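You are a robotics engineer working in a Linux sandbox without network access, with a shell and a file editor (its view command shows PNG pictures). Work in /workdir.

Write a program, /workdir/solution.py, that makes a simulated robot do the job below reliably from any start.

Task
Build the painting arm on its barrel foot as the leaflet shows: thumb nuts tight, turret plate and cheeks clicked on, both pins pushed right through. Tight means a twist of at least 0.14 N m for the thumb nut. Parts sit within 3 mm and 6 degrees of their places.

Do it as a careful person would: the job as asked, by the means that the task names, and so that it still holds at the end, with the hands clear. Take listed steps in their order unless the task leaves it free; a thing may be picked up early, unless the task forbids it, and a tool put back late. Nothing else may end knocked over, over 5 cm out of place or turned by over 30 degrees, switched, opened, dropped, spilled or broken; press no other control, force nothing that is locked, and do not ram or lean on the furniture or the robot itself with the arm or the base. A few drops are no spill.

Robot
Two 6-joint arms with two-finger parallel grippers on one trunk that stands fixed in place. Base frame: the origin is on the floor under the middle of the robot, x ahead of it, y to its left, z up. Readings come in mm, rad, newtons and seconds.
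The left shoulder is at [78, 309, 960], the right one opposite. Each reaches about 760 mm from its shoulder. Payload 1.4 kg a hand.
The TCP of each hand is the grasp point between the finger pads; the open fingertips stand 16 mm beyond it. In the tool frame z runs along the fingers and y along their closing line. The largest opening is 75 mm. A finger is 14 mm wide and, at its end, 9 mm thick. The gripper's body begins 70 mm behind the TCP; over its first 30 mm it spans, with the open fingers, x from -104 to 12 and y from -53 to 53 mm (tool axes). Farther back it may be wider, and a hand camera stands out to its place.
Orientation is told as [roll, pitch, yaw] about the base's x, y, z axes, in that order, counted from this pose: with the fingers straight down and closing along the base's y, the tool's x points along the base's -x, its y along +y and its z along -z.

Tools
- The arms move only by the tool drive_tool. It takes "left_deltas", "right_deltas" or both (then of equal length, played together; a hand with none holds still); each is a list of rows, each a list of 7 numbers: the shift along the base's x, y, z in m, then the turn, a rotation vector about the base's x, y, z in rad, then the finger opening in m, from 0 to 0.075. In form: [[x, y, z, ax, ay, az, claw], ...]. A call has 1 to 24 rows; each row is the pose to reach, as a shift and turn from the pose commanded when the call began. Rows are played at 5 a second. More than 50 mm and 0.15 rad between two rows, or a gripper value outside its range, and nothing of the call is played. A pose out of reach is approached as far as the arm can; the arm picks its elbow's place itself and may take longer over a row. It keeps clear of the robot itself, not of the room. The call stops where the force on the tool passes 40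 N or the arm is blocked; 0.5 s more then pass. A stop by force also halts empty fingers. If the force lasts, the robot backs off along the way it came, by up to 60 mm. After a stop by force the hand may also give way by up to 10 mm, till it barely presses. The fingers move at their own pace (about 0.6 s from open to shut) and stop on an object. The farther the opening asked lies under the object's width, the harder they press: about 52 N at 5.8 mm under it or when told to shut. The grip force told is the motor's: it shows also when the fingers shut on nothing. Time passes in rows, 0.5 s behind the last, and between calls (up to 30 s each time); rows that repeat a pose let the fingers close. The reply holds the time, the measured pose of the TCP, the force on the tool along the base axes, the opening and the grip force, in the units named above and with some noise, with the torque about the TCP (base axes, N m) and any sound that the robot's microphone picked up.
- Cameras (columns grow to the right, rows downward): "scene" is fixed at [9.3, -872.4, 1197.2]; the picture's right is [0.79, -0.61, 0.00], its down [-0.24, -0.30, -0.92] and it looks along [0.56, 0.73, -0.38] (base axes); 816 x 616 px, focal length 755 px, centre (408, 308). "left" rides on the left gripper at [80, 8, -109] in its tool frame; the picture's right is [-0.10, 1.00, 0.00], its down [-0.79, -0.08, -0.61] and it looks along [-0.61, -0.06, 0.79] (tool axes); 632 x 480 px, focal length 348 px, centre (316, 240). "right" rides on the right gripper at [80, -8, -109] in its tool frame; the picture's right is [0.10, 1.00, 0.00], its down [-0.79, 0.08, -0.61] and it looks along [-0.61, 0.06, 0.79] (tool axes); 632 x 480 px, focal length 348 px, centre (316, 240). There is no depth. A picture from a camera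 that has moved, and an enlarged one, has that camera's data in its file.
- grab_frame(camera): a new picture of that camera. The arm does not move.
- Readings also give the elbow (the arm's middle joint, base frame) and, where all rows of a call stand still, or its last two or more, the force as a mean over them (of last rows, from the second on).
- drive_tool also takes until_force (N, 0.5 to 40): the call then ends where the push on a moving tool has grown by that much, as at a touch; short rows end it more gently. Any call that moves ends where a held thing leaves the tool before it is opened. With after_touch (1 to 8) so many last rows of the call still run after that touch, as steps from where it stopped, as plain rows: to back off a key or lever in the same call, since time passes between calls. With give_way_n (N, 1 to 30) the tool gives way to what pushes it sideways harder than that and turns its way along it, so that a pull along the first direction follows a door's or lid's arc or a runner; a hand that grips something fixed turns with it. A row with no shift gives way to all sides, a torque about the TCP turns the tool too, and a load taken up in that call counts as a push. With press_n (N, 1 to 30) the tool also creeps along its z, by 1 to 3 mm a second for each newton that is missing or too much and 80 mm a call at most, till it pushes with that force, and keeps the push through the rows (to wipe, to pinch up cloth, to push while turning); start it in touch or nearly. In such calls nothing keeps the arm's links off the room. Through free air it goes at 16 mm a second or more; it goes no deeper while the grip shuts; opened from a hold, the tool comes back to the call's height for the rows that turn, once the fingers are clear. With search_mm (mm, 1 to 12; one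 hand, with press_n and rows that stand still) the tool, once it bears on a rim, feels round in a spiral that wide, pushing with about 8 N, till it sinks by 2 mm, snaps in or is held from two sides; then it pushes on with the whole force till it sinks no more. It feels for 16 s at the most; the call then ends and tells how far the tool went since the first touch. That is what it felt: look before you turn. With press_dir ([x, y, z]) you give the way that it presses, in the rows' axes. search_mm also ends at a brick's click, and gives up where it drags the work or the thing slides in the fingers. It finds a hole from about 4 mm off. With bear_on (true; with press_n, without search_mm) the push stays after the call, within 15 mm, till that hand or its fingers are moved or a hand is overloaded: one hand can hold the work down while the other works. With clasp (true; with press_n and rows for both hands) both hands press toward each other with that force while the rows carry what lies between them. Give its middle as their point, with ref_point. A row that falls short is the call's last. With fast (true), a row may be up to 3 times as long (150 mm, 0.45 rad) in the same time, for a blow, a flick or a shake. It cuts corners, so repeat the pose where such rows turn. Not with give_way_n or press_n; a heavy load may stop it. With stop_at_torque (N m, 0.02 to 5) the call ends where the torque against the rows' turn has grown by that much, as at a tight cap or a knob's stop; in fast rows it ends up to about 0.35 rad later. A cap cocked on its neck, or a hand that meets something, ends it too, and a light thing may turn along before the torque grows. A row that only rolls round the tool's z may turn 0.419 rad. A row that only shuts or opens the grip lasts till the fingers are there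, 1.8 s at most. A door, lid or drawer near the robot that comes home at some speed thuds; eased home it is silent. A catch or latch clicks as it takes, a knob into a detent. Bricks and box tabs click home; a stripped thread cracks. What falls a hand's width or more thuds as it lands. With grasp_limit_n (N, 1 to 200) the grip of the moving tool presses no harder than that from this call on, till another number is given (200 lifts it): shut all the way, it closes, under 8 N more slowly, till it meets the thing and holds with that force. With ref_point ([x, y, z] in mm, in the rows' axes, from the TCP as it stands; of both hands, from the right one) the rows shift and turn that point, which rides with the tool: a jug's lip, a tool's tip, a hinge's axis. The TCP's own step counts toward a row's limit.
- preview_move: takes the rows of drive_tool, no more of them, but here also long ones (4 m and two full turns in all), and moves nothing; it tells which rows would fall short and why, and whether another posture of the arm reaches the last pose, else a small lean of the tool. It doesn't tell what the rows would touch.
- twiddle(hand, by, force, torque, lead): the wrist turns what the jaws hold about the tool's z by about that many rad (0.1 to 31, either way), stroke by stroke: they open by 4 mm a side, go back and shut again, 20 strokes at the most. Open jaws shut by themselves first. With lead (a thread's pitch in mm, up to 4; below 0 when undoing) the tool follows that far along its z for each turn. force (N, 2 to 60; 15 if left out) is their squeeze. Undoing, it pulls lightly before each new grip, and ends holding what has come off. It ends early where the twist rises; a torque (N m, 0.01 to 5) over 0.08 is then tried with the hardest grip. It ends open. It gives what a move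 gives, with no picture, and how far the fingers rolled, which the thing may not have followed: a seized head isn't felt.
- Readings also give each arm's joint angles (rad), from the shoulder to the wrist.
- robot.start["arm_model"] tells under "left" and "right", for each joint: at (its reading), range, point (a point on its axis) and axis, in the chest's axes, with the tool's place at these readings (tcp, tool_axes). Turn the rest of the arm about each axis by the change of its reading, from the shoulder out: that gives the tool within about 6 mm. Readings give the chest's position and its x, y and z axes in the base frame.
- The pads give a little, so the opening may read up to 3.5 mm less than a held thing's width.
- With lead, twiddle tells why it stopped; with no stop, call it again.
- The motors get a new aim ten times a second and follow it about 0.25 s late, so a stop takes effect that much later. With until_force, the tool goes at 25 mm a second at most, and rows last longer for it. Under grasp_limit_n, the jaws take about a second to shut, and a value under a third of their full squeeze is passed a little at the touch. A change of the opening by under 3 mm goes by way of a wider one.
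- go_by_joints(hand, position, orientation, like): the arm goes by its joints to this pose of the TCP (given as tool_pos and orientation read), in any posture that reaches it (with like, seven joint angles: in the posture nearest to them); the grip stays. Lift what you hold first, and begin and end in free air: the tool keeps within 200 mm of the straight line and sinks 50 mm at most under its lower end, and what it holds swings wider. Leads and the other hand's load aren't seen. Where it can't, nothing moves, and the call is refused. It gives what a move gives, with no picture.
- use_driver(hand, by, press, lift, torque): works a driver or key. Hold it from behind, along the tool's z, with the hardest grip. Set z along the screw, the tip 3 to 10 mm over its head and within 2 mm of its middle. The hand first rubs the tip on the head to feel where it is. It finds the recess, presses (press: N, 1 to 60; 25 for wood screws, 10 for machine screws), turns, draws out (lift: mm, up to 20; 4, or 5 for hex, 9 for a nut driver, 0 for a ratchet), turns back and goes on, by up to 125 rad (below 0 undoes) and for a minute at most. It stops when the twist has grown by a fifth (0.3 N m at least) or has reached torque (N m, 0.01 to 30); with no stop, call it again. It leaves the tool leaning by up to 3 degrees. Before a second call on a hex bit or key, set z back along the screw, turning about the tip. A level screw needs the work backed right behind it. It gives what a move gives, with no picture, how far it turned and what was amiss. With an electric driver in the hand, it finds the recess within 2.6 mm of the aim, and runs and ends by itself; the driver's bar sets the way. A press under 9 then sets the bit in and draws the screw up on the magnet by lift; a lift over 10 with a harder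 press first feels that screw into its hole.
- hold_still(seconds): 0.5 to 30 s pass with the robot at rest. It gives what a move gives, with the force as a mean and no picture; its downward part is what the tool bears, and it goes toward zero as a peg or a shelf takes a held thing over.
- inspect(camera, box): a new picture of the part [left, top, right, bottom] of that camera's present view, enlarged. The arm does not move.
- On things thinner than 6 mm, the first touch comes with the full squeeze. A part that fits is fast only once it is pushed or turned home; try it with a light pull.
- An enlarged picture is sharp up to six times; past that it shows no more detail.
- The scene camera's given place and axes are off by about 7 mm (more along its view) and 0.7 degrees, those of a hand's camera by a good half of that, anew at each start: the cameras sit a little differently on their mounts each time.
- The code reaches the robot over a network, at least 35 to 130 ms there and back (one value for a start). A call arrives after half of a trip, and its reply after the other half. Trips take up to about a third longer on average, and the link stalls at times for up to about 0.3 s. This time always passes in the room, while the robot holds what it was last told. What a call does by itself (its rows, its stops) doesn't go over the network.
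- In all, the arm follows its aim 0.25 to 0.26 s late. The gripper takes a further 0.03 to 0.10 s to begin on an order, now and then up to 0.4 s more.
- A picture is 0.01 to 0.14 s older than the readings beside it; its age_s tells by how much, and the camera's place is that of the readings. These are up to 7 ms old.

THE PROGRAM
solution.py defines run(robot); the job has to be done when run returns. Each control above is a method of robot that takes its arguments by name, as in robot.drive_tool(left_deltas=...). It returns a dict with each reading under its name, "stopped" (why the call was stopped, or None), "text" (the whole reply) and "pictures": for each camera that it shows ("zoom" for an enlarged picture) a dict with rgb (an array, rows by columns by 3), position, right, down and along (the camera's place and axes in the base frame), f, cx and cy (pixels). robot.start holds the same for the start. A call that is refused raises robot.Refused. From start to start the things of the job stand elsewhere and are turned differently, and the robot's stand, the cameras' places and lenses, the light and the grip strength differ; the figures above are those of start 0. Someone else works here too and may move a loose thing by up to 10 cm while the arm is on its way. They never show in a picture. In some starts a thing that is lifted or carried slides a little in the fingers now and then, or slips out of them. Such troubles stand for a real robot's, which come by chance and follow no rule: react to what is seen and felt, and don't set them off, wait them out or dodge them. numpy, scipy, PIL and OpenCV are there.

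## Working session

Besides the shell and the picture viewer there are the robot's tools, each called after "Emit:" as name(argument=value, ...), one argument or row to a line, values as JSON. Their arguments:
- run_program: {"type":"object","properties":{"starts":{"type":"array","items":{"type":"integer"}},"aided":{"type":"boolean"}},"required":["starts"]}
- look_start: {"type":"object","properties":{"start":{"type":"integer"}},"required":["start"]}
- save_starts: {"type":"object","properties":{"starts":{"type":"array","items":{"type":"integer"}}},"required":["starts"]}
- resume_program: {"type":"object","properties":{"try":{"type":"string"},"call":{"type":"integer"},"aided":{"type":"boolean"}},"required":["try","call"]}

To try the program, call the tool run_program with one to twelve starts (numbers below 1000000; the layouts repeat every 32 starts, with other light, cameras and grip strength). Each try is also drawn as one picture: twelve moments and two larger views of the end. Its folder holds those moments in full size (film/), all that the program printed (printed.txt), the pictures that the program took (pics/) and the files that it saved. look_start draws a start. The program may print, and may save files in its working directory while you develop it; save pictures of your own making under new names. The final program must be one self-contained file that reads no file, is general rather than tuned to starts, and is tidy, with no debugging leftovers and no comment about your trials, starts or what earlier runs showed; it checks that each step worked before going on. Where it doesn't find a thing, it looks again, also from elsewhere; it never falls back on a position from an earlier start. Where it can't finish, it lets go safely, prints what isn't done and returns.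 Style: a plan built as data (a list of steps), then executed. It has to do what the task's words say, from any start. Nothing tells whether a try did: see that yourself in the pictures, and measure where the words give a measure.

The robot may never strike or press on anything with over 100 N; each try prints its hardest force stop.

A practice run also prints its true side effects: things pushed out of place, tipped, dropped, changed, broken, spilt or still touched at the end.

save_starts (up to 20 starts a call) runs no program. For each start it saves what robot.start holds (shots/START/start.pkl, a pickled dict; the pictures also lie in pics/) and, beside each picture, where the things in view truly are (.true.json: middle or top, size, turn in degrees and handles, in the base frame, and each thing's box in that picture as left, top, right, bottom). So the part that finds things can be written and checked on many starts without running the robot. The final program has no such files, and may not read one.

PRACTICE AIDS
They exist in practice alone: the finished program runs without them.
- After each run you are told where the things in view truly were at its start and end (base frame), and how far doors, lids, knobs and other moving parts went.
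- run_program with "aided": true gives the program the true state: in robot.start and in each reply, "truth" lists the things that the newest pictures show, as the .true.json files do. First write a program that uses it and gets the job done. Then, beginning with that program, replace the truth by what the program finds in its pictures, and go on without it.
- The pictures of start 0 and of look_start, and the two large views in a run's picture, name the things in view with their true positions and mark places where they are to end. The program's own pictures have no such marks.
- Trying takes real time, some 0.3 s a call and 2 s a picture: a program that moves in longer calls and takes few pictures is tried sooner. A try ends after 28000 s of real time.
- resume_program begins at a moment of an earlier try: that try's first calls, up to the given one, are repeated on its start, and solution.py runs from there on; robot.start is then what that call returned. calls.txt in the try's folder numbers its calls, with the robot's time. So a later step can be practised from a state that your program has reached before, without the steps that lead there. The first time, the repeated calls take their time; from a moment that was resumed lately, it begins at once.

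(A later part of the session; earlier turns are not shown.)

```bash
cd /workdir && cat src/20_kit.py src/55_plan.py && cat dev/lg.sh dev/tab.py dev/stub.py
```

```text
# ---------------------------------------------------------------- the kit
# Places are in the mat's frame: its origin is on the mat under the barrel's middle, its axes lie as the
# robot's do. Each part's own frame is turned as it is in the finished arm.

RANDOM = np.random.default_rng(0)
MAT_HEIGHT, TABLE, TABLE_EDGE = 752.0, -12.0, -214.0
MAKESHIFT = 1.0


def mirrored(body, *axes):
    bodies = [np.asarray(body, float)]
    for axis in axes:
        bodies += [b * np.where(np.arange(b.shape[1]) == axis, -1, 1) for b in bodies]
    return bodies


def through(outline, lo, hi, axis=2):
    return [mark(outline, lo, axis, -1), mark(outline, hi, axis, 1)]


def turns(count, axis=EZ):
    return [pose(R=rot(axis * 2 * np.pi * k / count)) for k in range(count)]


def either_way_up(variants, height):
    return variants + [pose((0, 0, height), rx(np.pi)) @ V for V in variants]


def across(axis, width, *points, cost=0.0):
    """Grips as (point between the pads, closing axis, width, cost), the better ones first."""
    return [(vec(*p), axis, width, cost + 0.1 * k) for k, p in enumerate(points)]


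def by_the_tips(axis, width, *points):
    """Shallow grips, for a part that lies flat on the mat."""
    return [(vec(*p), axis, width, 0.9) for p in points]


def at_a_pinch(axis, width, *points):
    """Grips that only serve to get a part out of an awkward place."""
    return across(axis, width, *points, cost=MAKESHIFT)


class Kind:
    """A sort of part: its shape, colour, grips, and the turns that leave it looking the same."""

    def __init__(self, colour, bodies, marks, grips, variants=None, step=1.0, tinted=slice(None)):
        self.colour, self.grips, self.variants = colour, grips, variants or turns(1)
        self.shape = Shape(bodies, marks, step)
        inside = RANDOM.uniform(self.shape.corners.min(0), self.shape.corners.max(0), (900, 3))
        inside = inside[self.shape.distance(inside) < -0.5][:150]
        in_colour = np.min([solid.distance(inside) for solid in self.shape.solids[tinted]], 0) < 0
        self.tinted, self.untinted = inside[in_colour], inside[~in_colour]
        self.tinted_corners = np.vstack([solid.corners for solid in self.shape.solids[tinted]])
        self.flips = []
        for axis in (0 * EX, EX, EY, EZ):
            flip = nudged(pose(), np.r_[0, 0, 0, np.pi * axis], self.shape.centre)
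            if not any(np.allclose((known @ V)[:3, :3], flip[:3, :3]) for known in self.flips for V in self.variants):
                self.flips.append(flip)
        volumes = [ConvexHull(s.corners).volume for s in self.shape.solids]
        self.middle, self.bulk = np.average([s.corners.mean(0) for s in self.shape.solids], 0, volumes), sum(volumes)

    def symmetry(self, T):
        """In how many turns about the vertical it looks the same when it lies so."""
        return sum(angle(T[2, :3], T[2, :3] @ V[:3, :3]) < 0.01 for V in self.variants)

    def rests(self):
        """The ways it can lie on a level at z = 0, each with the lean that would tip it."""
        hull, rests, downs = ConvexHull(self.shape.corners), [], []
        for plane in np.unique(hull.equations.round(3) + 0.0, axis=0):
            T = pose(R=aligning(plane[:3], -EZ) if plane[2] < 0.999 else rx(np.pi))
            corners = put(T, self.shape.corners) - put(T, self.middle)
            height = -corners[:, 2].min()
            foot = corners[corners[:, 2] < 0.3 - height, :2]
            lean = np.arctan2(-ConvexHull(foot, qhull_options="QJ").equations[:, 2].max(), height)
            if lean > 4 * DEG and not any(angle(V[:3, :3] @ plane[:3], d) < 0.14 for d in downs for V in self.variants):
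                downs.append(plane[:3])
                rests.append((shifted(T, height * EZ - put(T, self.middle)), lean))
        return rests


def pin(colour, length):
    head = prism(circle(0, 0, 7.55, 8, np.pi / 8), -12, 0, 0)
    shaft = turned(0, 0, [(3, 0), (3, length - 2.4), (1.4, length)], 0)
    grips = across(EY, 14, (-7, 0, 0), (-9, 0, 0))
    return Kind(colour, [head, shaft], [], grips, turns(8, EX), 0.8, slice(1))


def forearm():
    def bar(*outline):
        return prism(outline, -3.85, 3.85, 0)

    bodies = [box(-9.85, 9.85, 16.1, 57.7, -16.7, 11.9), bar(*rect(-12.35, 12.35, -11.8, 10.1)),
              bar((12.35, 10.1), (16.1, 10.1), (16.1, -16.7), (13.4, -16.7), (12.35, -15.7)),
              bar((-12.35, 10.1), (-16.9, 10.1), (-51.9, 8.3), (-51.9, -13.1), (-16.9, -16.7), (-13.4, -16.7),
                  (-12.35, -15.7)),
              bar((-51.9, 2.1), (-93.8, 2.1), (-93.8, -8.7), (-51.9, -13.1)),
              bar((-89.85, 2.1), (-77.95, 2.1), (-77.95, 20.5), (-79, 21.6), (-88.8, 21.6), (-89.85, 20.5))]
    marks = through(circle(0, 0, 3.25), -3.85, 3.85, 0) + through(rect(22, 52.2, -8.9, 5.3), -9.85, 9.85, 0)
    grips = (across(EX, 20, (0, 26, 3), (0, 37, 0), (0, 48, 0)) + across(EX, 8, (0, -26, 2), (0, -40, 0))
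             + across(EZ, 28.6, (0, 26, -2.4), (0, 37, -2.4), (0, 48, -2.4), (3, 30, -2.4), (-3, 30, -2.4))
             + across(EZ, 22, (0, 0, -0.85)) + at_a_pinch(EZ, 26, (0, -28, -2.9), (2, -28, -2.9), (-2, -28, -2.9))
             + at_a_pinch(EZ, 24, (0, -42, -2.6), (2, -42, -2.6), (-2, -42, -2.6)) + at_a_pinch(EX, 8, (0, -60, -3))
             + at_a_pinch(EY, 12, (0, -83.9, 14), (0, -83.9, 18), (3, -83.9, 14), (-3, -83.9, 14)))
    return Kind("red", bodies, marks, grips, tinted=slice(1))


@dataclass(eq=False)
class Part:
    """One part: its pose, the covariance of that, and its pose in the tool's frame while it is held."""
    kind: Kind
    T: np.ndarray
    cov: np.ndarray | None
    in_hand: np.ndarray | None = None
    settling: np.ndarray | None = None    # the pose in the hand that it may yet turn to, if it is held askew
    haunts: tuple = ()    # the places that it may fall into if it is dropped
    mirages: tuple = ()    # the places where it seemed to be, and was not
    clarity: float = 0.0    # how well the fixed camera last showed it there
    handled: bool = False
    stuck: bool = False
    clicked: bool = False

    @property
    def shape(self):
        return self.kind.shape

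    @property
    def centre(self):
        return put(self.T, self.shape.centre)


SERVO = Kind(
    "red",
    [box(-9.85, 9.85, -9.9, 29.9, 30.4, 39.1), box(-9.85, 9.85, -16.9, 36.9, 28, 30.4),
     box(-9.85, 9.85, -9.9, 29.9, 0, 28), turned(0, 0, [(5.5, 39.1), (5.5, 50.9)]),
     np.r_[box(-3.85, 3.85, -3.85, 3.85, 50.9, 58.2), layer(rect(-2.65, 2.65, -2.65, 2.65), 59.8)]],
    through(rect(-5.2, 24.9, 6.6, 20.9), -9.85, 9.85, 0),
    across(EX, 20, (0, 12, 35), (0, 12, 37), (0, 22, 35), (0, 0, 35), (0, 10, 24)) + across(EY, 40, (0, 10, 18))
    + by_the_tips(EY, 53.8, (0, 10, 29.2), (2, 10, 30), (-2, 10, 30))
    + at_a_pinch(EY, 40, (0, 10, 39), (0, 10, 10)) + at_a_pinch(EX, 20, (0, 10, 10))
    + at_a_pinch(EZ, 39.1, (0, 21, 19.5), (4, 21, 19.5), (-4, 21, 19.5)),
    tinted=slice(2))
BATTERY = Kind(
    "orange", [box(-13, 13, -8.45, 8.45, 0, 45.9), *mirrored(turned(6.4, 0, [(2.95, 45.9), (2.95, 48.3)]), 0)],
    [mark(rect(-10, 10, 23.3, 35), s * 8.45, 1, s, 0.4) for s in (1, -1)],
    across(EX, 26, (0, 0, 36), (0, 0, 40), (0, 0, 28)) + across(EY, 17, (0, 0, 36), (0, 0, 40), (0, 0, 28))
    + at_a_pinch(EX, 26, (0, 2, 22), (0, 2, 12)) + at_a_pinch(EY, 17, (4, 0, 22), (4, 0, 12))
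    + at_a_pinch(EZ, 48.3, (0, 0, 24.15), (3, 0, 24.15), (0, 3, 24.15)),
    turns(2), tinted=slice(1))
SPACER = Kind("white", [turned(0, 0, [(7.45, 0), (7.45, 11.9)])], through(circle(0, 0, 3.35), 0, 11.9),
              across(EY, 15, (0, 0, 6), (0, 0, 8)) + by_the_tips(EY, 15, (2, 0, 8)) + at_a_pinch(EZ, 12, (0, 0, 6)),
              either_way_up(turns(24), 11.9), 0.7)
BRIDGE = Kind(
    "white", [prism(np.vstack(mirrored([(52.95, 11.9), (45, 19.9)], 0, 1)), 0, 4.9)],
    [m for x, r in ((-42, 3.6), (0, 6.4), (42, 3.6)) for m in through(circle(x, 0, r), 0, 4.9)],
    across(EY, 40, *[(s * x, 0, z) for x in (23, 28, 34) for z in (2.5, 5) for s in (1, -1)])
    + by_the_tips(EY, 40, (23, 0, 7.5), (-23, 0, 7.5)) + at_a_pinch(EZ, 5, (0, 12, 2.45)),
    either_way_up(turns(2), 4.9))
NUT = Kind("brass", [turned(0, 0, [(9.65, 3), (9.65, 13)]), turned(0, 0, [(7.5, 0), (7.5, 3)])],
           through(circle(0, 0, 3.35), 0, 13),
           across(EY, 19.5, (0, 0, 8), (0, 0, 10)) + by_the_tips(EY, 19.5, (0, 0, 4.5)) + at_a_pinch(EZ, 13, (0, 0, 6.5)),
           turns(24), 0.8)
RING = Kind("green", [turned(0, 0, [(21.9, 0), (21.9, 5.9)], n=32)], through(circle(0, 0, 6.05), 0, 5.9),
            across(EY, 44, (0, 0, 3), (0, 0, 4.5)) + by_the_tips(EY, 44, (0, 0, 7), (3, 0, 7.5)),
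            either_way_up(turns(24), 5.9))
TURRET = Kind(
    "wood",
    [prism(np.vstack(mirrored([(28.5, -9.7), (24.2, -20.15), (16.1, -28.2), (5.7, -32.5), (28.5, 22.6),
                               (24.2, 33.05), (16.1, 41.15), (5.7, 45.5)], 0)), 0, 9.9)],
    [*through(rect(-4.05, 4.05, -4.05, 4.05), 0, 9.9), mark(rect(-8.4, 8.4, 12.1, 36.9), 9.9, weight=0.5),
     *[mark(slot, 9.9, weight=0.5) for slot in mirrored(rect(11.8, 18.4, 12.1, 36.9), 0)]],
    across(EX, 57, (0, 19, 6), (0, 21, 6), (0, 19, 9), (0, 6, 6)) + by_the_tips(EX, 57, (0, 6, 1)))
CHEEK = Kind(
    "dark", [prism(np.vstack(mirrored([(17.95, 9.9), (17.95, 31.9), (8.9, 53.9)], 0)), -2.9, 2.9, 0),
             box(-2.9, 2.9, -12, 12, 0, 9.9)],
    through(circle(0, 41.8, 3.35), -2.9, 2.9, 0),
    across(EY, 36, (0, 0, 23), (0, 0, 27)) + across(EX, 6, (0, 0, 44), (0, 0, 48))
    + by_the_tips(EY, 36, (3, 0, 23), (5, 0, 25)),
    turns(2))
LINK = Kind(
    "dark", [box(-11.8, 11.8, -11.8, 11.8, 6, 88), box(-8, 8, -11.8, 11.8, 0, 6),
             *mirrored(prism([(4.25, 88), (11.8, 88), (11.8, 114), (5.1, 114), (4.25, 113)], -11.8, 11.8, 1), 0)],
    [m for o in (circle(0, 38.2, 3.25), circle(0, 100.2, 3.25), rect(-7.2, 7.2, 56.8, 83.3))
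     for m in through(o, -11.8, 11.8, 0)],
    across(EY, 24, (0, 0, 98), (0, 0, 106), (0, 0, 78)) + across(EX, 24, (0, 0, 98), (0, 0, 106), (0, 0, 78)),
    turns(2))
SHOULDER_PIN, ELBOW_PIN, FOREARM = pin("brass", 44), pin("white", 32), forearm()
BLOCK = Kind(
    "wood", [box(-15.95, 15.95, -26.95, 28.95, 0, 21.8)],
    [mark(rect(-12.1, 12.1, 11.6, 24.5), 21.8), *through(rect(-4.2, 4.2, -6.2, 6.2), 0, 21.8),
     *through(circle(0, -18, 4.2), 0, 21.8)],
    across(EX, 32, (0, 0, 12), (0, 0, 16), (0, -12, 13), (0, 12, 13), (0, 0, 7))
    + across(EY, 56, (0, 1, 15), (0, 1, 11), (5, 1, 13), (-5, 1, 13), (10, 1, 13), (-10, 1, 13))
    + across(EZ, 22, (0, -9, 11), (8, -9, 11), (-8, -9, 11)))
WRIST_SERVO = Kind(
    "blue", [box(-11.35, 11.35, -6, 6, 0, 22.4), box(-15.8, 15.8, -6, 6, 16, 18.2),
             turned(5.55, 0, [(5.8, 22.4), (5.8, 26.5)]), turned(5.55, 0, [(2.4, 26.5), (2.4, 29.9)])],
    [], across(EY, 12, (1, 0, 20), (1, 0, 22), (0, 0, 14)) + across(EX, 22.7, (0, 0, 9), (0, 0, 6))
    + across(EX, 31.6, (0, 0, 17), (0, 2, 17), (0, -2, 17), cost=0.5) + at_a_pinch(EY, 12, (0, 0, 6), (6, 0, 11), (-6, 0, 11))
    + at_a_pinch(EZ, 29.9, (5, 0, 15)) + at_a_pinch(EZ, 22.4, (-10, 0, 11.2), (-10, 2, 11.2), (-10, -2, 11.2)),
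    step=0.7, tinted=slice(3))
BRUSH = Kind("pink", [turned(0, 0, [(6.45, 0), (6.45, 21.9)]), turned(0, 0, [(3.5, 0), (3.5, -60), (1, -68)])], [],
             across(EY, 13, (0, 0, 12), (0, 0, 15)), turns(24), tinted=slice(1))

BARREL = Kind(
    "dark",
    [turned(0, 0, zip((54, 57.4, 59.5, 59, 55.7), np.linspace(6, 46, 5)), n=64),
     *mirrored(turned(42, 0, [(2.95, 46), (2.95, 74.5), (2, 76.2)]), 0), box(-62, 62, -62, 62, 0, 5.9)],
    [mark(rect(-11.55, 11.55, -11.5, 31.5), 46), mark(rect(-14.5, 14.5, -43.4, -23.8), 46)], [], step=1.5)
MAT = Shape(
    [box(-179.8, 119.8, -359.8, 319.8, TABLE, 0), *mirrored(box(46.6, 70.2, 62.3, 70.2, 0, 7.8), 0, 1),
     *mirrored(box(62.3, 70.2, 46.6, 62.3, 0, 7.8), 0, 1), box(61.6, 98.4, -338.4, -301.6, 0, 19.6),
     box(-91.4, -68.6, -321.4, -298.6, 0, 69.8), box(67.1, 92.9, -159.7, -126.1, 0, 5.6),
     box(67.1, 92.9, -254, -246, 0, 12.3), *[box(x - 9.5, x + 9.5, 261.4, 298.6, 0, 10.5) for x in (-5, 70)]],
    step=2.5)
STANDS = Shape(
    [box(-140, -132, y - 4, y + 4, 0, 8) for y in (-130, -190)]
    + [box(-98, -90, -137, -123, 0, 15), box(-110, -102, -197, -183, 0, 15), box(-65, -5, 115, 135, 0, 8),
       box(-42, -18, 193, 217, 0, 8), box(52, 88, 160, 214, 0, 8)], step=2.5)
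CLOTH = Shape([np.r_[layer(rect(160, 420, 280, 580), TABLE), layer(rect(200, 380, 350, 540), 130)]], step=12)
LEAFLET = Shape([prism([(0, TABLE), (105, 250), (260, 250), (260, TABLE)], -520, 280, 1)], step=50)


# ---------------------------------------------------------------- the plan

@dataclass(eq=False)
class Step:
    """One part to fit. Its place is given in the frame of the earlier step's part that takes it."""
    name: str
    kind: Kind
    on: str
    place: tuple
    stroke: float                 # how far it goes in
    home: tuple | None = None     # its holder on the mat, if it has one
    way: np.ndarray = field(default_factory=lambda: -EZ)
    nose: tuple = (0, 0, 0)       # the point that goes in first
    backs: list | tuple = ()      # where a fingertip may push it home
    slacks: tuple = (0,)          # how far short of its place it may be let go
    finish: str = "seat"          # seat, screw, click or push

    @property
    def frail(self):
        """Whether the part goes onto the upright arm, whose clicked joints bear little side load."""
        return self.on in ("upper link", "forearm", "wrist block")


PLAN = [
    Step("battery", BATTERY, "barrel", (0, -33.6, 12), 34, backs=[(0, 0, 48.3)], slacks=(0, 5, 10)),
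    Step("base servo", SERVO, "barrel", (0, 0, 18), 28, nose=(0, 10, 0), backs=[(0, 0, 59.8)], slacks=(0, 5, 12)),
    Step("far spacer", SPACER, "barrel", (42, 0, 46), 30, slacks=(0, 6, 12)),
    Step("near spacer", SPACER, "barrel", (-42, 0, 46), 30, slacks=(0, 6, 12)),
    Step("bridge plate", BRIDGE, "barrel", (0, 0, 58), 20, home=(-35, 125, 8), slacks=(0, 3)),
    Step("far thumb nut", NUT, "barrel", (42, 0, 63), 13, slacks=(5.5,), finish="screw"),
    Step("near thumb nut", NUT, "barrel", (-42, 0, 63), 13, slacks=(5.5,), finish="screw"),
    Step("bearing ring", RING, "base servo", (0, 0, 45), 15, home=(-30, 205, 8), slacks=(0, 2, 4)),
    Step("turret plate", TURRET, "base servo", (0, 0, 51), 9, home=(70, 180, 8),
         backs=[(0, 0, 9.9), (0, -12, 9.9)], finish="click"),
    Step("far cheek", CHEEK, "turret plate", (15.1, 24.5, 0), 10, home=(70, 280, 1),
         backs=[(0, 0, 53.9), (5.5, 0, 53.9)], finish="click"),
    Step("near cheek", CHEEK, "turret plate", (-15.1, 24.5, 0), 10, home=(-5, 280, 1),
         backs=[(0, 0, 53.9), (-5.5, 0, 53.9)], finish="click"),
    Step("upper link", LINK, "turret plate", (0, 24.5, 3.8), 50, home=(80, -320, 0), backs=[(0, 0, 114)]),
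    Step("shoulder pin", SHOULDER_PIN, "upper link", (-18.1, 0, 38.2), 44, home=(-130, -130, 15), way=EX,
         nose=(44, 0, 0), backs=[(-12, 0, 0)], slacks=(6, 10, 18, 26), finish="push"),
    Step("forearm", FOREARM, "upper link", (0, 0, 100.2), 31, nose=(0, 0, -14)),
    Step("elbow pin", ELBOW_PIN, "upper link", (-11.9, 0, 100.2), 32, home=(-130, -190, 15), way=EX,
         nose=(32, 0, 0), backs=[(-12, 0, 0)], slacks=(6, 12, 18), finish="push"),
    Step("wrist block", BLOCK, "forearm", (0, -83.9, 2.1), 19.5, backs=[(0, 0, 21.8)], slacks=(0, 5)),
    Step("wrist servo", WRIST_SERVO, "wrist block", (0, 18, 9.9), 12, backs=[(5.55, 0, 29.9)], slacks=(0, 3, 6)),
    Step("brush", BRUSH, "wrist block", (0, -18, 21.8), 68, home=(-80, -310, 70), nose=(0, 0, -68),
         backs=[(0, 0, 21.9)], slacks=(3, 12, 25)),
]


#!/bin/bash
# lg.sh RUN [from-regex] [to-regex]: the log without the chatter
f=$(ls -d /workdir/runs/$1* | head -1)/log.txt
grep -v ${ALL:+-e zzzz} -e ' look ' -e ' find ' -e flips ${KEEP:+-e zzzz} $f | { [ -n "$REFIT" ] && cat || grep -v refit; } | sed -e 's/STOP stopped in/STOP/; s/the force on the tool changed by as much as was asked.*//; s/.press_dir.: \[[^]]*\]//; s/drive_tool//' | sed -n "/${2:-.}/,/${3:-END}/p" | cut -c1-${W:-210}
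"""Per step: calls / pushes / pokes."""
import sys,glob,re
runs=[r for a in sys.argv[1:] for r in sorted(glob.glob('runs/'+a+'*'))];T={}
for r in runs:
    step=None
    for l in open(r+'/log.txt'):
        w=l.split()
        if len(w)<2 or not w[0].isdigit(): continue
        if step: e[0]=int(w[0])-n0
        if w[1]=='CHECKPOINT': step=' '.join(w[2:-2]);n0=int(w[0]);e=T.setdefault(step,{}).setdefault(r,[0,0,0,0])
        elif step: e[1]+=w[1]=='pushed';e[2]+=w[1]=='poked';e[3]+=w[1]=='TROUBLE'
print(' '*12+''.join('%-10s'%r[5:].replace('_start',':') for r in runs))
for s,d in T.items(): print('%-12s'%s[:11]+''.join('%-10s'%('%d/%d'%tuple(d[r][:2])+'p'*d[r][2]+'!'*min(d[r][3],3) if r in d else '') for r in runs))
import sys
sys.path.insert(0,'/workdir/dev')
from harness import *
def run(robot):
    b,mode=begin(robot)
    try:
        if mode.get('script'): exec(open('/workdir/dev/'+mode['script']).read(),{**globals(),'b':b,'mode':mode})
        else:
            lib.UPTO=mode.get("upto")
            b.build();log('DONE');print('DONE')
    except (Exception,Cap): log(traceback.format_exc());print(traceback.format_exc()[-90:])
    import resource;log('END cpu',time.process_time(),'MB',resource.getrusage(0).ru_maxrss//1024)
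```

```bash
cd /workdir && python dev/tab.py 029; W=190 dev/lg.sh 029_start134 'CHECKPOINT upper link' END | grep -v creep | head -90
```

```text
            029:128   029:129   029:130   029:131   029:133   029:134   029:135   029:136   029:137   029:139   029:141   029:143   
prepare     86/0      38/0      0/0       87/0      64/0      29/0!!!   136/0!    0/0       0/0       0/0       62/0!     30/0      
battery     103/1     53/1      44/1      85/1      48/1      49/1      60/1      42/1      45/1      39/1      46/1      42/1      
base servo  88/1      55/1      71/1      49/1      60/1      48/1      94/1      44/1      49/1      75/1      62/1      67/1      
far spacer  51/1      147/7     72/4      140/7     84/1!     107/5     183/8     152/9     75/1!     52/1      61/1      80/1      
near spacer 99/5      55/2      54/1      119/4!    113/3     123/4     97/4      52/1      56/1      52/1      56/1      42/1      
bridge plat 47/1      45/1      49/1      50/1      39/1      48/1      43/1      54/1      49/2      43/1      55/1      46/1      
far thumb n 200/1     178/1     184/1     262/1!    199/1     210/1     190/1     200/3     176/1     172/1     209/1     159/1     
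near thumb  190/1     172/1     216/1     731/4!!!  181/1     194/1     187/1     195/3     191/1     181/1     183/1     161/1     
bearing rin 57/1      49/2      50/2                76/1      49/1      72/3      57/3      70/3      38/1      52/3      86/1!     
turret plat 117/1     52/1      54/1                81/1      105/1     53/1      129/1!    44/1      51/1      63/1      83/1      
far cheek   53/1      65/1      59/1                100/1!    50/1      60/1      47/1      48/1      54/1      41/1      35/1      
near cheek  71/2      41/1      53/1                44/1      38/1      80/1      52/1      41/1      40/1      58/1      57/1      
upper link  56/1      86/1      48/1                70/1      1047/47!!!64/1      60/3      54/1      48/1      51/1      217/10    
shoulder pi 131/2p    138/2p    123/1p              125/2p              154/6p    575/10ppp!!!122/1p    118/1p    125/2p    108/1p    
forearm     125/1     86/1      112/1!              105/1               236/1!!             59/1      55/1      92/1      80/1      
elbow pin   85/1p     135/3p    104/1p              80/1p               91/1p               114/1p    108/1p    130/2p    134/4p    
wrist block 137/3     55/2      85/1                95/1                144/3               64/1      47/1      54/1      54/1      
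wrist servo 91/1      51/1      60/1                52/1                595/31!!!           112/1     187/1!!!  44/1      83/1      
brush       416/9!!   129/4     70/1                75/1                                    83/1      239/1!!!  385/13!!! 63/1      
inspect     14/0      12/0      13/0                11/0                                    13/0      4/0!!!    16/0      13/0      
1105 CHECKPOINT upper link cpu 188
1105 plan fit right 1.90 24 24 None [74.6 -320.0 110.5|0.0 130.0 -0.0]
1116 at grasp [0.9 0.4 0.8|0.1 -0.4 -0.4] [-3.6 -0.3 1.2]
1117 closed 24 23.60 [-0.2 -0.9 -0.3|0.2 -0.2 -0.3] [-3.1 -0.2 0.4]
1120 lifted 23.60 [0.2 -0.4 -0.5|-0.4 -0.9 1.1]
1128 MISS [4.2 1.5 -56.3|0.8 -1.5 -0.8] [-0.8 -0.6 -2.2]
1130 ran up [1.8 1.6 -53.2|0.3 -0.4 0.1]
1132 ran up [1.3 -0.1 -54.1|0.0 0.1 -0.1]
1134 ran up [-0.4 0.1 -53.1|0.0 0.1 0.0]
1139 MISS [0.1 0.7 -53.3|0.1 0.1 -0.0] [3.2 2.7 0.3]
1141 ran up [-0.2 0.5 -53.7|0.1 0.1 -0.0]
1143 ran up [0.6 0.5 -53.2|0.1 -0.2 0.1]
1145 ran up [-1.4 -0.9 -55.1|-0.1 0.2 0.1]
1150 MISS [-1.2 -0.4 -55.2|-0.0 0.2 0.1] [2.1 1.4 0.5]
1152 ran up [-0.6 0.1 -54.9|0.0 0.1 0.1]
1154 ran up [0.1 0.7 -52.1|0.1 -0.0 0.2]
1156 ran up [-0.2 0.4 -54.1|0.1 0.1 0.2]
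1161 MISS [-0.4 0.8 -54.3|0.1 0.1 0.2] [1.6 1.4 0.0]
1163 ran up [1.2 0.6 -54.1|0.1 0.1 0.1]
1165 ran up [-0.3 0.9 -53.1|0.2 0.0 0.2]
1167 ran up [0.6 -1.0 -55.5|-0.2 -0.0 -0.2]
1170 MISS [0.6 -0.5 -55.6|-0.2 -0.0 -0.1] [2.3 2.0 0.3]
1183 pushed [-1.6 -0.5 -6.2|-0.3 0.5 -0.2] [-0.9 1.0 8.4]
1188 MISS [0.3 -1.2 -6.2|-0.7 0.7 -0.4] [-0.9 1.2 8.0]
1189 wiggled [0.0 0.4 -6.9|-0.3 0.6 -0.2] [-5.0 -2.5 5.7]
1189 pushed [-1.1 -0.3 -5.1|-0.3 0.6 -0.2] [-5.0 -2.5 5.7]
1194 MISS [0.3 -1.3 -6.1|-0.1 0.4 -0.5] [-4.9 -2.4 5.2]
1195 wiggled [-0.7 0.3 -7.1|-0.2 0.4 -0.2] [-7.0 -3.5 4.6]
1195 pushed [-1.5 -0.2 -5.3|-0.2 0.4 -0.2] [-7.0 -3.5 4.6]
1200 MISS [0.3 -1.2 -6.0|0.0 0.2 -0.5] [-6.5 -3.1 4.9]
1203 ran up [0.2 -0.3 -51.5|-0.2 -0.4 -0.1]
1208 MISS [-1.2 -0.1 -51.0|-0.4 -0.7 -0.2] [3.5 2.4 0.3]
1210 ran up [0.8 0.5 -55.0|-0.1 -0.1 -0.1]
1212 ran up [-1.4 -1.3 -57.6|-0.4 0.2 -0.1]
1214 ran up [0.7 -0.7 -54.1|-0.2 0.0 -0.1]
1219 MISS [0.3 -0.6 -53.9|-0.2 0.0 -0.3] [2.8 2.4 0.3]
1231 pushed [-2.0 0.6 -6.3|0.0 0.8 0.0] [-0.1 0.7 6.1]
1236 MISS [0.5 -0.1 -6.1|-0.5 0.8 -0.4] [-0.2 0.6 5.6]
1237 wiggled [-0.1 0.1 -7.9|0.1 1.0 -0.2] [-2.7 -0.5 5.8]
1237 pushed [-2.0 0.3 -6.0|0.1 1.0 -0.2] [-2.7 -0.5 5.8]
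1242 MISS [-2.2 -0.3 -6.4|0.0 2.0 0.4] [-1.8 0.1 6.3]
1243 wiggled [-0.2 -0.3 -7.5|0.1 1.1 -0.1] [-5.9 -3.6 3.6]
1244 pushed [-2.3 -0.2 -5.8|0.1 1.1 -0.1] [-5.8 -3.1 3.7]
1249 MISS [0.5 -0.5 -6.0|0.5 0.0 -0.8] [-5.2 -2.9 3.8]
1252 ran up [-0.7 0.3 -53.5|0.5 0.2 -0.3]
1254 ran up [-1.2 2.0 -55.6|-0.0 0.4 0.2]
1256 ran up [0.3 -0.7 -54.6|-0.1 0.1 0.2]
1261 MISS [-1.4 -0.8 -54.3|-0.3 0.0 0.2] [2.1 1.7 0.3]
1263 ran up [-0.1 0.3 -52.5|-0.0 -0.2 0.2]
1268 MISS [-0.1 0.4 -52.5|-0.1 -0.1 0.2] [2.9 2.5 0.6]
1280 pushed [-1.3 -0.4 -5.6|-0.3 0.5 0.2] [-1.9 -0.3 6.0]
1285 MISS [0.4 -0.7 -5.5|-0.8 0.7 -0.2] [-1.8 -0.2 5.5]
1286 wiggled [0.0 0.5 -7.1|-0.2 0.5 -0.0] [-5.6 -3.7 3.5]
1286 pushed [-0.9 0.2 -5.1|-0.2 0.5 -0.0] [-5.6 -3.7 3.5]
1291 MISS [0.6 -0.2 -5.7|-0.0 0.4 -0.3] [-5.2 -3.0 3.5]
1292 wiggled [-0.2 -0.0 -7.5|0.0 0.7 -0.1] [-6.1 -3.6 3.6]
1292 pushed [-1.5 -0.0 -5.3|0.0 0.7 -0.1] [-6.1 -3.6 3.6]
1297 MISS [0.7 -0.1 -5.3|0.3 0.2 -0.0] [-5.5 -3.4 3.7]
1300 ran up [0.5 -0.4 -54.1|-0.1 -0.2 0.2]
1302 ran up [-0.7 -1.1 -54.3|-0.2 0.0 0.1]
1304 ran up [0.5 -0.9 -54.3|-0.2 0.0 0.0]
1309 MISS [-1.3 -1.3 -54.3|-0.5 -0.1 0.2] [-1.3 -1.2 -1.5]
1311 ran up [-0.8 -0.7 -54.7|-0.2 0.2 -0.0]
1313 ran up [0.3 0.3 -53.2|0.0 -0.1 -0.0]
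1316 MISS [0.4 0.6 -53.3|0.1 -0.1 -0.0] [3.6 3.3 0.4]
1328 pushed [-2.1 0.7 -5.8|0.1 0.7 -0.2] [-1.3 0.8 7.6]
1333 MISS [-1.4 -0.1 -5.6|-0.6 1.1 -1.1] [-1.0 0.6 6.5]
1334 wiggled [-0.3 0.8 -7.6|0.1 0.9 -0.4] [-4.3 -2.9 2.9]
1334 pushed [-1.9 1.0 -5.6|0.1 0.9 -0.4] [-4.3 -2.9 2.9]
1339 MISS [-1.5 0.6 -5.5|0.2 0.8 -0.6] [-4.3 -2.4 2.8]
1340 wiggled [-0.9 -0.4 -8.2|-0.2 1.0 -0.7] [-5.8 -3.8 4.2]
1340 pushed [-2.7 -0.8 -6.2|-0.2 1.0 -0.7] [-5.8 -3.8 4.2]
1343 MISS [-2.7 -0.9 -6.4|-0.2 2.0 -0.0] [-5.8 -3.8 4.2]
1346 ran up [-1.3 2.6 -55.6|0.4 0.3 -0.1]
1348 ran up [0.1 -0.4 -55.0|-0.0 -0.0 0.0]
1353 MISS [2.5 -0.4 -54.8|0.0 -1.7 -0.0] [-0.5 -0.1 -0.6]
1355 ran up [1.0 -0.6 -51.5|-0.3 -0.6 0.0]
1357 ran up [0.6 -2.1 -52.8|-0.5 -0.2 -0.2]
1359 ran up [0.2 -1.4 -54.8|-0.2 0.0 0.1]
1364 MISS [-0.6 -1.4 -54.8|-0.2 -0.1 0.1] [1.4 1.1 -0.1]
1366 ran up [-0.5 -0.6 -53.6|-0.1 0.1 -0.1]
1368 ran up [0.3 -0.7 -53.9|-0.1 0.2 -0.1]
1370 ran up [0.3 -0.7 -53.9|-0.1 0.2 -0.1]
1375 MISS [0.4 -0.5 -53.9|-0.1 0.2 -0.0] [1.6 1.3 -0.3]
1386 pushed [-3.0 0.1 -6.4|-0.0 0.9 0.0] [-1.7 1.4 7.9]
1391 MISS [-1.9 -0.6 -6.0|-0.8 0.6 -0.1] [-1.2 1.0 7.3]
1392 wiggled [-0.9 0.1 -6.1|-0.1 0.9 -0.0] [-5.1 -2.8 3.5]
1393 pushed [-3.0 -0.2 -5.7|-0.1 0.9 -0.1] [-7.3 -3.4 5.7]
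1398 MISS [-2.1 -0.5 -5.7|-0.1 0.7 0.2] [-6.7 -3.4 5.5]
1399 wiggled [-1.8 -0.8 -7.0|-0.1 1.1 0.0] [-4.5 -3.2 3.2]
```

```bash
cd /workdir && ls runs/029_start134 runs/029_start134/ov | head -40; ls /workdir /workdir/tries 2>/dev/null | head -40; cat dev/mont.py; cat dev/rp.py
```

```text
runs/029_start134:
calls.txt
ck_1017_7458ae0ef85c.pkl
ck_1067_e31ebc46bb0e.pkl
ck_1105_482a3e4ecf8c.pkl
ck_133_53f47dd49953.pkl
ck_181_9ef3526b9371.pkl
ck_288_7f1cbf0fd869.pkl
ck_411_cc46e1c125a4.pkl
ck_459_4b3f3dd337fd.pkl
ck_55_3cf4a248c757.pkl
ck_669_771d37a02985.pkl
ck_84_e626b30e9c2b.pkl
ck_863_9cd55399c90e.pkl
ck_912_fbbfd3cdb0ca.pkl
film
film.png
log.txt
ov
pics
printed.txt
replies.pkl
solution.py

runs/029_start134/ov:
0062_examine_0.jpg
0062_examine_1.jpg
0062_examine_2.jpg
0089_examine_0.jpg
0089_examine_1.jpg
0089_examine_2.jpg
0096_closed_0.jpg
0096_closed_1.jpg
0103_sight_0.jpg
0103_sight_1.jpg
0103_sight_2.jpg
0112_sight_0.jpg
0112_sight_1.jpg
0112_sight_2.jpg
0121_sight_0.jpg
/workdir:
dev
pics
runs
shots
solution.py
src
start0
view
"""mont.py RUN name name ...: overlays (prefix match) two abreast -> view/a.png"""
import cv2,glob,numpy as np,sys
p=glob.glob('runs/'+sys.argv[1])[0]+'/ov/'
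fs=[glob.glob(p+a.replace(':','_*_')+'*')[0] for a in sys.argv[2:]]
n=2 if len(fs)<5 else 3;w,h=(632,480) if n==2 else (500,380)
ims=[cv2.resize(cv2.imread(f),(w,h),interpolation=cv2.INTER_AREA) for f in fs];ims+=[ims[0]*0]*(-len(ims)%n)
cv2.imwrite('view/a.png',np.vstack([np.hstack(ims[k:k+n]) for k in range(0,len(ims),n)]))
"""state(run, call): the Builder replayed from the last checkpoint up to the first Trouble/divergence at or after that call."""
from harness import *
class Halt(BaseException): pass
def ck(run,call):
    run=glob.glob('/workdir/runs/'+run)[0]
    f=max((f for f in glob.glob(run+'/ck_*') if int(os.path.basename(f).split('_')[1])<=call),key=lambda f:int(os.path.basename(f).split('_')[1]))
    b=load(f);b.robot=Replay(run,int(os.path.basename(f).split('_')[1]));return b
def state(run,call):
    b=ck(run,call);lib.checkpoint=lambda *a:None;lib.show=lambda *a:None;lib.ONLY=None;lib.UPTO=None;old=lib.log
    def lg(*a):
        old(*a)
        if a[0]=='TROUBLE' and STATE['n']>=call: raise Halt
    lib.log=lg
    try: b.build()
    except (Halt,SystemExit,KeyError) as e: print('halt',STATE['n'],repr(e))
    lib.log=old
    return b
```

```bash
cd /workdir && ls runs/029_start134/ov | grep -E '^(118|119|120|123)'; python dev/mont.py 029_start134 1188:0 1188:1 1200:0 1200:1
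```

```text
1188_sight_0.jpg
1188_sight_1.jpg
1188_sight_2.jpg
1194_sight_0.jpg
1194_sight_1.jpg
1194_sight_2.jpg
1200_sight_0.jpg
1200_sight_1.jpg
1200_sight_2.jpg
1208_sight_0.jpg
1208_sight_1.jpg
1208_sight_2.jpg
1236_sight_0.jpg
1236_sight_1.jpg
1236_sight_2.jpg
```

View /workdir/view/a.png

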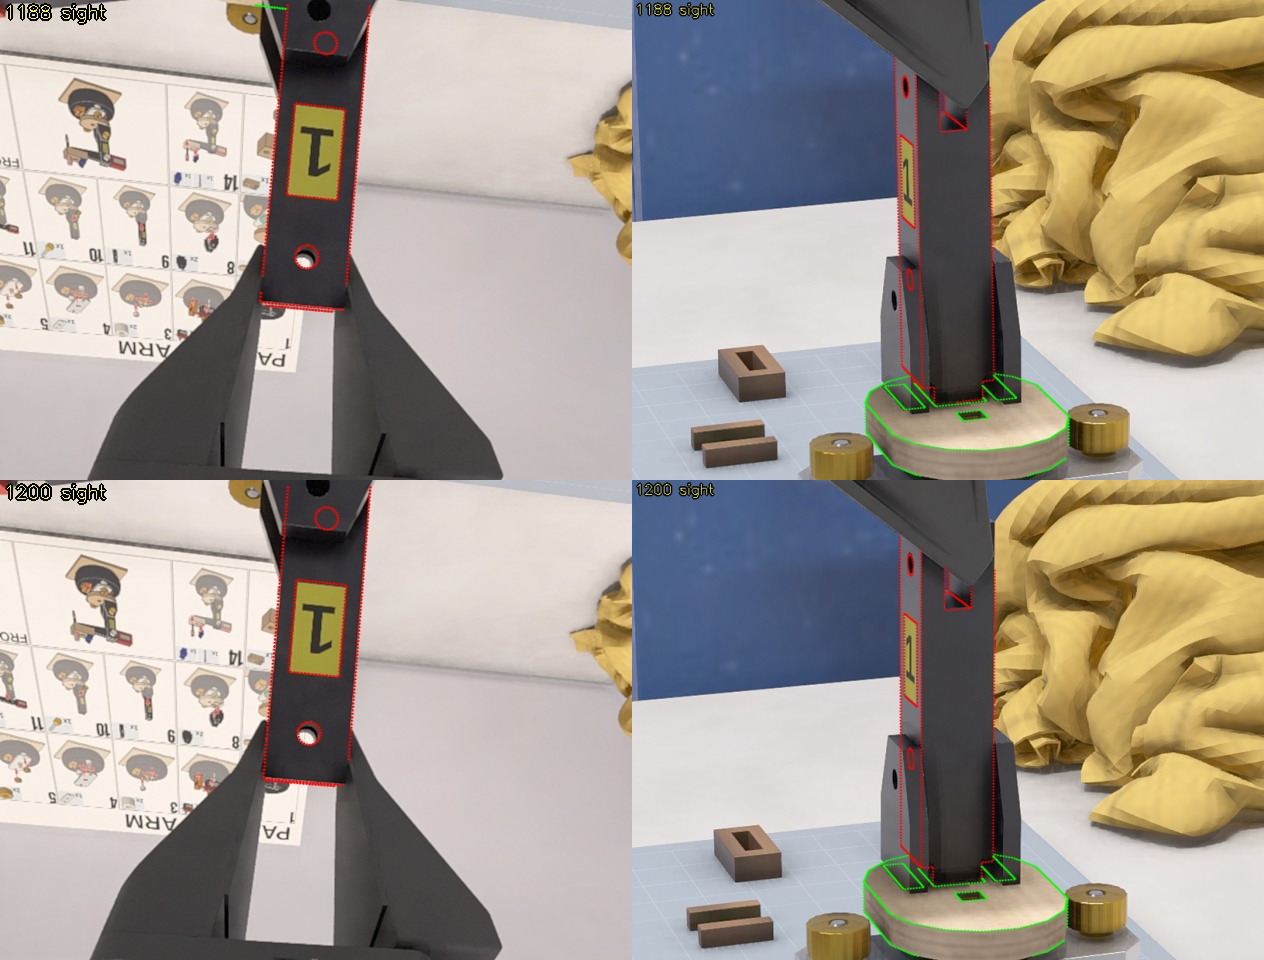

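```bash
cd /workdir && grep -h -A1 'CHECKPOINT upper link' runs/02[5-9]*/log.txt | grep plan | cut -c1-120; echo; W=170 dev/lg.sh 029_start136 'CHECKPOINT shoulder pin' END | grep -v -e creep -e 'ran up' | head -110
```

```text
1172 plan fit right 1.04 24 24 None [77.6 -320.0 84.6|0.0 160.0 0.0]
1119 plan fit right 1.12 24 24 None [76.5 -320.0 104.1|0.0 150.0 0.0]
1100 plan fit right 1.31 24 24 None [76.5 -320.0 84.1|0.0 150.0 0.0]
1127 plan fit right 1.66 24 24 None [75.5 -320.0 83.4|0.0 140.0 -0.0]
1364 plan fit right 1.90 24 24 None [74.6 -320.0 110.5|0.0 130.0 -0.0]
1217 plan fit right 1.31 24 24 None [76.5 -320.0 84.1|0.0 150.0 0.0]
1003 plan fit right 1.46 24 24 None [75.5 -320.0 103.4|0.0 140.0 -0.0]
963 plan fit right 1.12 24 24 None [76.5 -320.0 104.1|0.0 150.0 0.0]
1148 plan fit right 0.77 24 24 None [77.6 -320.0 104.6|0.0 160.0 -0.0]
1105 plan fit right 1.90 24 24 None [74.6 -320.0 110.5|0.0 130.0 -0.0]
1314 plan fit right 1.11 24 24 None [76.5 -320.0 104.1|0.0 150.0 0.0]
1075 plan fit right 1.90 24 24 None [74.6 -320.0 110.5|0.0 130.0 -0.0]
899 plan fit right 1.12 24 24 None [76.5 -320.0 104.1|0.0 150.0 0.0]
846 plan fit right 0.78 24 24 None [77.6 -320.0 104.6|0.0 160.0 -0.0]
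1007 plan fit right 1.20 24 24 None [76.5 -320.0 104.1|0.0 150.0 -0.0]
935 plan fit right 1.47 24 24 None [75.5 -320.0 103.4|0.0 140.0 -0.0]

1135 CHECKPOINT shoulder pin cpu 173
1135 plan fit right 4.09 14 14 None [-144.5 -130.0 24.5|-0.0 150.0 -0.0]
1143 at grasp [0.3 0.5 -1.9|-0.1 0.5 0.4] [-1.4 -2.4 1.4]
1144 at grasp [-1.9 -1.2 -2.1|-0.6 0.4 0.4] [-1.2 -1.6 1.2]
1145 closed 14 12.60 [-1.6 -1.2 -1.8|-0.1 0.4 -0.3] [-0.9 -1.0 1.3]
1148 lifted 12.60 [2.0 0.1 0.8|0.5 0.2 0.7]
1156 MISS [55.1 -1.7 -1.4|-0.9 0.6 -1.2] [-0.2 0.2 1.0]
1167 MISS [48.4 -0.8 0.5|-0.7 0.1 0.1] [-2.0 -0.9 0.5]
1178 MISS [48.4 -0.4 -0.8|-0.7 1.4 -0.3] [-2.0 -1.0 0.3]
1183 MISS [47.8 -0.7 0.2|-0.0 0.1 -0.1] [-2.4 -1.7 0.1]
1189 pushed [38.8 -0.2 0.9|-0.2 -0.8 -0.6] [-6.3 -4.2 3.9]
1194 MISS [38.6 -1.3 -0.6|-0.8 0.5 -1.1] [-5.6 -4.0 3.0]
1195 wiggled [2.4 -0.3 0.4|-0.4 -0.4 -0.9] [-3.7 -2.6 2.2]
1196 pushed [38.2 -1.3 0.9|-0.4 -0.5 -0.9] [-4.7 -2.7 2.3]
1201 MISS [38.3 -1.7 0.0|-0.1 0.3 -0.8] [-4.6 -2.7 2.2]
1202 wiggled [1.0 -0.6 -0.2|-0.5 -0.2 -0.6] [-2.1 -1.0 0.2]
1205 pushed [31.3 -1.8 1.1|-0.3 -0.5 -0.4] [-4.6 -2.9 2.6]
1210 MISS [31.4 -1.8 0.2|-0.4 0.4 0.2] [-4.6 -2.5 2.0]
1218 MISS [48.6 2.1 0.5|0.0 0.9 2.0] [-1.9 -0.7 0.1]
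1229 MISS [47.5 0.1 -0.8|-0.4 0.1 -0.1] [-2.3 -1.2 0.2]
1236 MISS [48.4 -0.1 0.3|0.2 -0.2 -0.1] [-2.3 -1.1 0.4]
1242 pushed [38.6 -0.6 -0.2|0.0 -0.7 -0.4] [-4.7 -3.4 2.5]
1247 MISS [39.9 -0.5 -0.4|-0.1 -0.5 -1.4] [-4.5 -3.0 2.3]
1248 wiggled [3.3 -1.3 -0.4|-0.5 -0.7 -1.1] [-3.4 -2.4 0.7]
1250 pushed [39.7 -0.9 0.9|-0.2 -1.1 -1.0] [-6.3 -4.6 3.4]
1255 MISS [45.7 0.2 -0.2|-0.1 -1.7 -1.0] [-5.8 -3.6 3.3]
1256 wiggled [5.7 -0.9 1.4|-0.2 -1.1 -1.4] [-3.6 -2.1 1.1]
1256 felt 1 [46.4 -2.3 2.5|-0.2 -1.1 -1.4] [-3.6 -2.1 1.1]
1257 pushed [45.6 -2.0 3.0|0.0 -1.4 -1.3] [-6.4 -4.3 3.0]
1262 MISS [46.2 0.9 -1.5|-0.1 2.6 1.9] [-6.2 -3.7 2.9]
1270 MISS [48.3 -0.7 1.3|-0.5 -0.9 -1.2] [-2.4 -1.2 0.5]
1279 MISS [48.8 -0.9 -0.0|0.4 -0.4 -0.2] [-3.0 -1.7 0.2]
1290 MISS [47.9 -0.6 -0.8|-0.1 0.5 0.0] [-2.3 -1.1 0.2]
1299 MISS [48.5 -0.9 -0.4|0.0 -0.0 -0.2] [-2.0 -1.0 -0.1]
1305 pushed [40.2 -0.6 0.7|-0.1 -0.5 -0.3] [-5.1 -3.5 2.7]
1310 MISS [41.6 -0.7 -1.0|-0.4 1.4 -0.2] [-4.9 -3.0 2.1]
1311 felt 2 [42.0 -0.7 -0.5|-0.3 -0.1 -0.6] [-3.8 -2.1 2.0]
1313 pushed [41.3 -0.3 -0.5|-0.1 -0.5 -0.5] [-5.1 -3.3 2.7]
1318 MISS [41.5 -0.8 -0.8|-0.2 -0.2 -0.5] [-4.5 -3.2 2.6]
1330 MISS [51.2 1.0 -0.3|0.5 -1.3 -0.5] [-2.3 -1.1 0.2]
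1339 MISS [48.0 0.1 0.6|0.1 -0.3 -0.0] [-2.2 -0.9 0.5]
1339 TROUBLE shoulder pin the hand has no room with the part held so
1344 TROUBLE clearing there is no free way for the arm
1358 put down [0.0 0.6 0.4|-0.1 -0.0 -0.2] [-1.0 0.1 4.9]
1368 plan put down right 7.70 14 14 [-27.5 -196.9 6.9|89.6 -15.1 -23.5] [-28.2 -285.5 21.1|-9.0 175.3 0.4]
1375 at grasp [0.4 0.4 -1.7|0.2 -0.0 -0.2] [-0.8 0.0 1.9]
1376 at grasp [-0.0 0.4 0.1|0.2 -0.0 -0.2] [-0.1 0.7 0.7]
1377 closed 14 12.50 [0.4 0.1 1.3|0.1 0.1 -0.2] [1.1 0.2 1.5]
1382 lifted 12.50 [-0.2 -0.2 -1.8|-0.5 0.3 -0.4]
1392 put down [0.8 0.2 -0.5|0.3 -0.2 0.1] [-0.3 -0.3 3.3]
1397 plan fit left 3.58 14 14 None [-43.6 -190.4 19.0|31.1 142.7 -9.6]
1410 at grasp [-1.9 1.5 -1.5|0.2 0.4 -0.2] [-3.3 4.2 1.0]
1411 at grasp [-1.7 1.2 0.3|0.2 0.4 -0.2] [1.3 -3.0 1.9]
1412 closed 14 12.80 [-1.2 1.5 -0.2|0.2 0.2 -0.1] [-1.5 1.5 1.0]
1415 lifted 12.80 [-0.2 0.1 -0.6|0.2 0.6 0.6]
1423 MISS [53.0 -3.0 -0.8|-1.3 0.7 0.7] [-0.2 -0.2 1.1]
1434 MISS [49.0 -0.2 -0.4|-0.8 -0.2 -0.1] [-1.9 0.5 0.6]
1453 pushed [6.1 1.9 0.2|0.5 -0.5 0.5] [-5.7 2.4 3.4]
1458 MISS [8.6 1.1 -0.3|1.2 0.6 0.6] [-4.7 2.1 3.0]
1459 wiggled [-0.2 0.2 -0.6|0.2 -0.0 0.2] [-0.6 0.0 -0.1]
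1460 pushed [5.3 -0.2 0.6|0.1 -0.4 0.1] [-3.7 1.3 1.6]
1463 MISS [5.4 1.0 0.1|0.3 -0.1 0.4] [-3.7 1.3 1.6]
1468 LET GO [5.0 1.4 0.8|1.3 -0.7 1.7] False
1468 poke left 4.99 [-33.7 0.0 -1.0|0.0 110.0 0.0]
1482 poked [-1.9 0.6 -2.0|0.3 0.1 0.3] [-4.4 1.4 2.1]
1488 poke left 0.06 [-33.7 0.0 -1.0|0.0 110.0 0.0]
1498 poked [-1.8 -0.5 1.3|-0.1 -0.4 0.2] [-2.5 1.1 0.8]
1504 poke left 0.25 [-33.7 0.0 -1.0|0.0 110.0 0.0]
1515 poked [-2.0 -0.7 0.4|-0.1 -0.2 -0.0] [-5.8 2.3 2.5]
1521 TROUBLE shoulder pin the part is not home
1524 plan fit left 2.28 14 14 None [-39.1 23.8 115.4|5.5 106.8 0.9]
1532 at grasp [-0.3 0.3 0.3|0.2 0.0 -0.4] [-1.2 1.1 0.4]
1533 closed 14 13.00 [-1.1 0.9 -1.4|0.2 0.2 -0.4] [-1.0 1.1 0.1]
1538 HEARD pop, pop
1538 lifted 12.90 [0.8 0.1 -0.9|0.2 1.2 0.0]
1544 LOST LINK [0.9 23.7 73.3|-0.1 0.1 1.3]
1544 TROUBLE shoulder pin the upper link has left its place
1549 TROUBLE clearing there is no place to put the part down
1555 TROUBLE clearing there is no place to put the part down
1556   >  {'until_force': 8} STOP row 8 (left hand): 
1556 HEARD snap
1556 LOST SHOULDER_PIN [-92.7 23.4 123.4|3.8 -139.6 -2.8]
1696 poke left 0.25 [0.9 -0.5 75.6|41.5 155.1 -7.3]
1700 LOST CHEEK [15.7 24.0 69.2|-0.0 -0.0 1.6]
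1700 poke left 0.23 [0.9 -0.5 75.6|41.5 155.1 -7.3]
1704 LOST CHEEK [-13.9 23.3 69.1|-0.1 -0.1 1.7]
1704 poke left 0 [5.3 -2.2 31.4|147.5 85.1 3.9]
1710 LOST TURRET [1.9 0.1 69.0|-0.1 -0.0 0.9]
1710 Traceback (most recent call last):
  File "solution.py", line 10, in run
    b.build();log('DONE');print('DONE')
    ~~~~~~~^^
  File "/workdir/src/70_build.py", line 661, in build
    self.persist(self.fit, step, 8)
    ~~~~~~~~~~~~^^^^^^^^^^^^^^^^^^^
  File "/workdir/src/70_build.py", line 612, in persist
    self.click_again()
    ~~~~~~~~~~~~~~~~^^
  File "/workdir/src/70_build.py", line 558, in click_again
    self.poke(self.fitted[step.name], step, force)
              ~~~~~~~~~~~^^^^^^^^^^^
KeyError: 'far cheek'

1710 END cpu 524.55 MB 314
```

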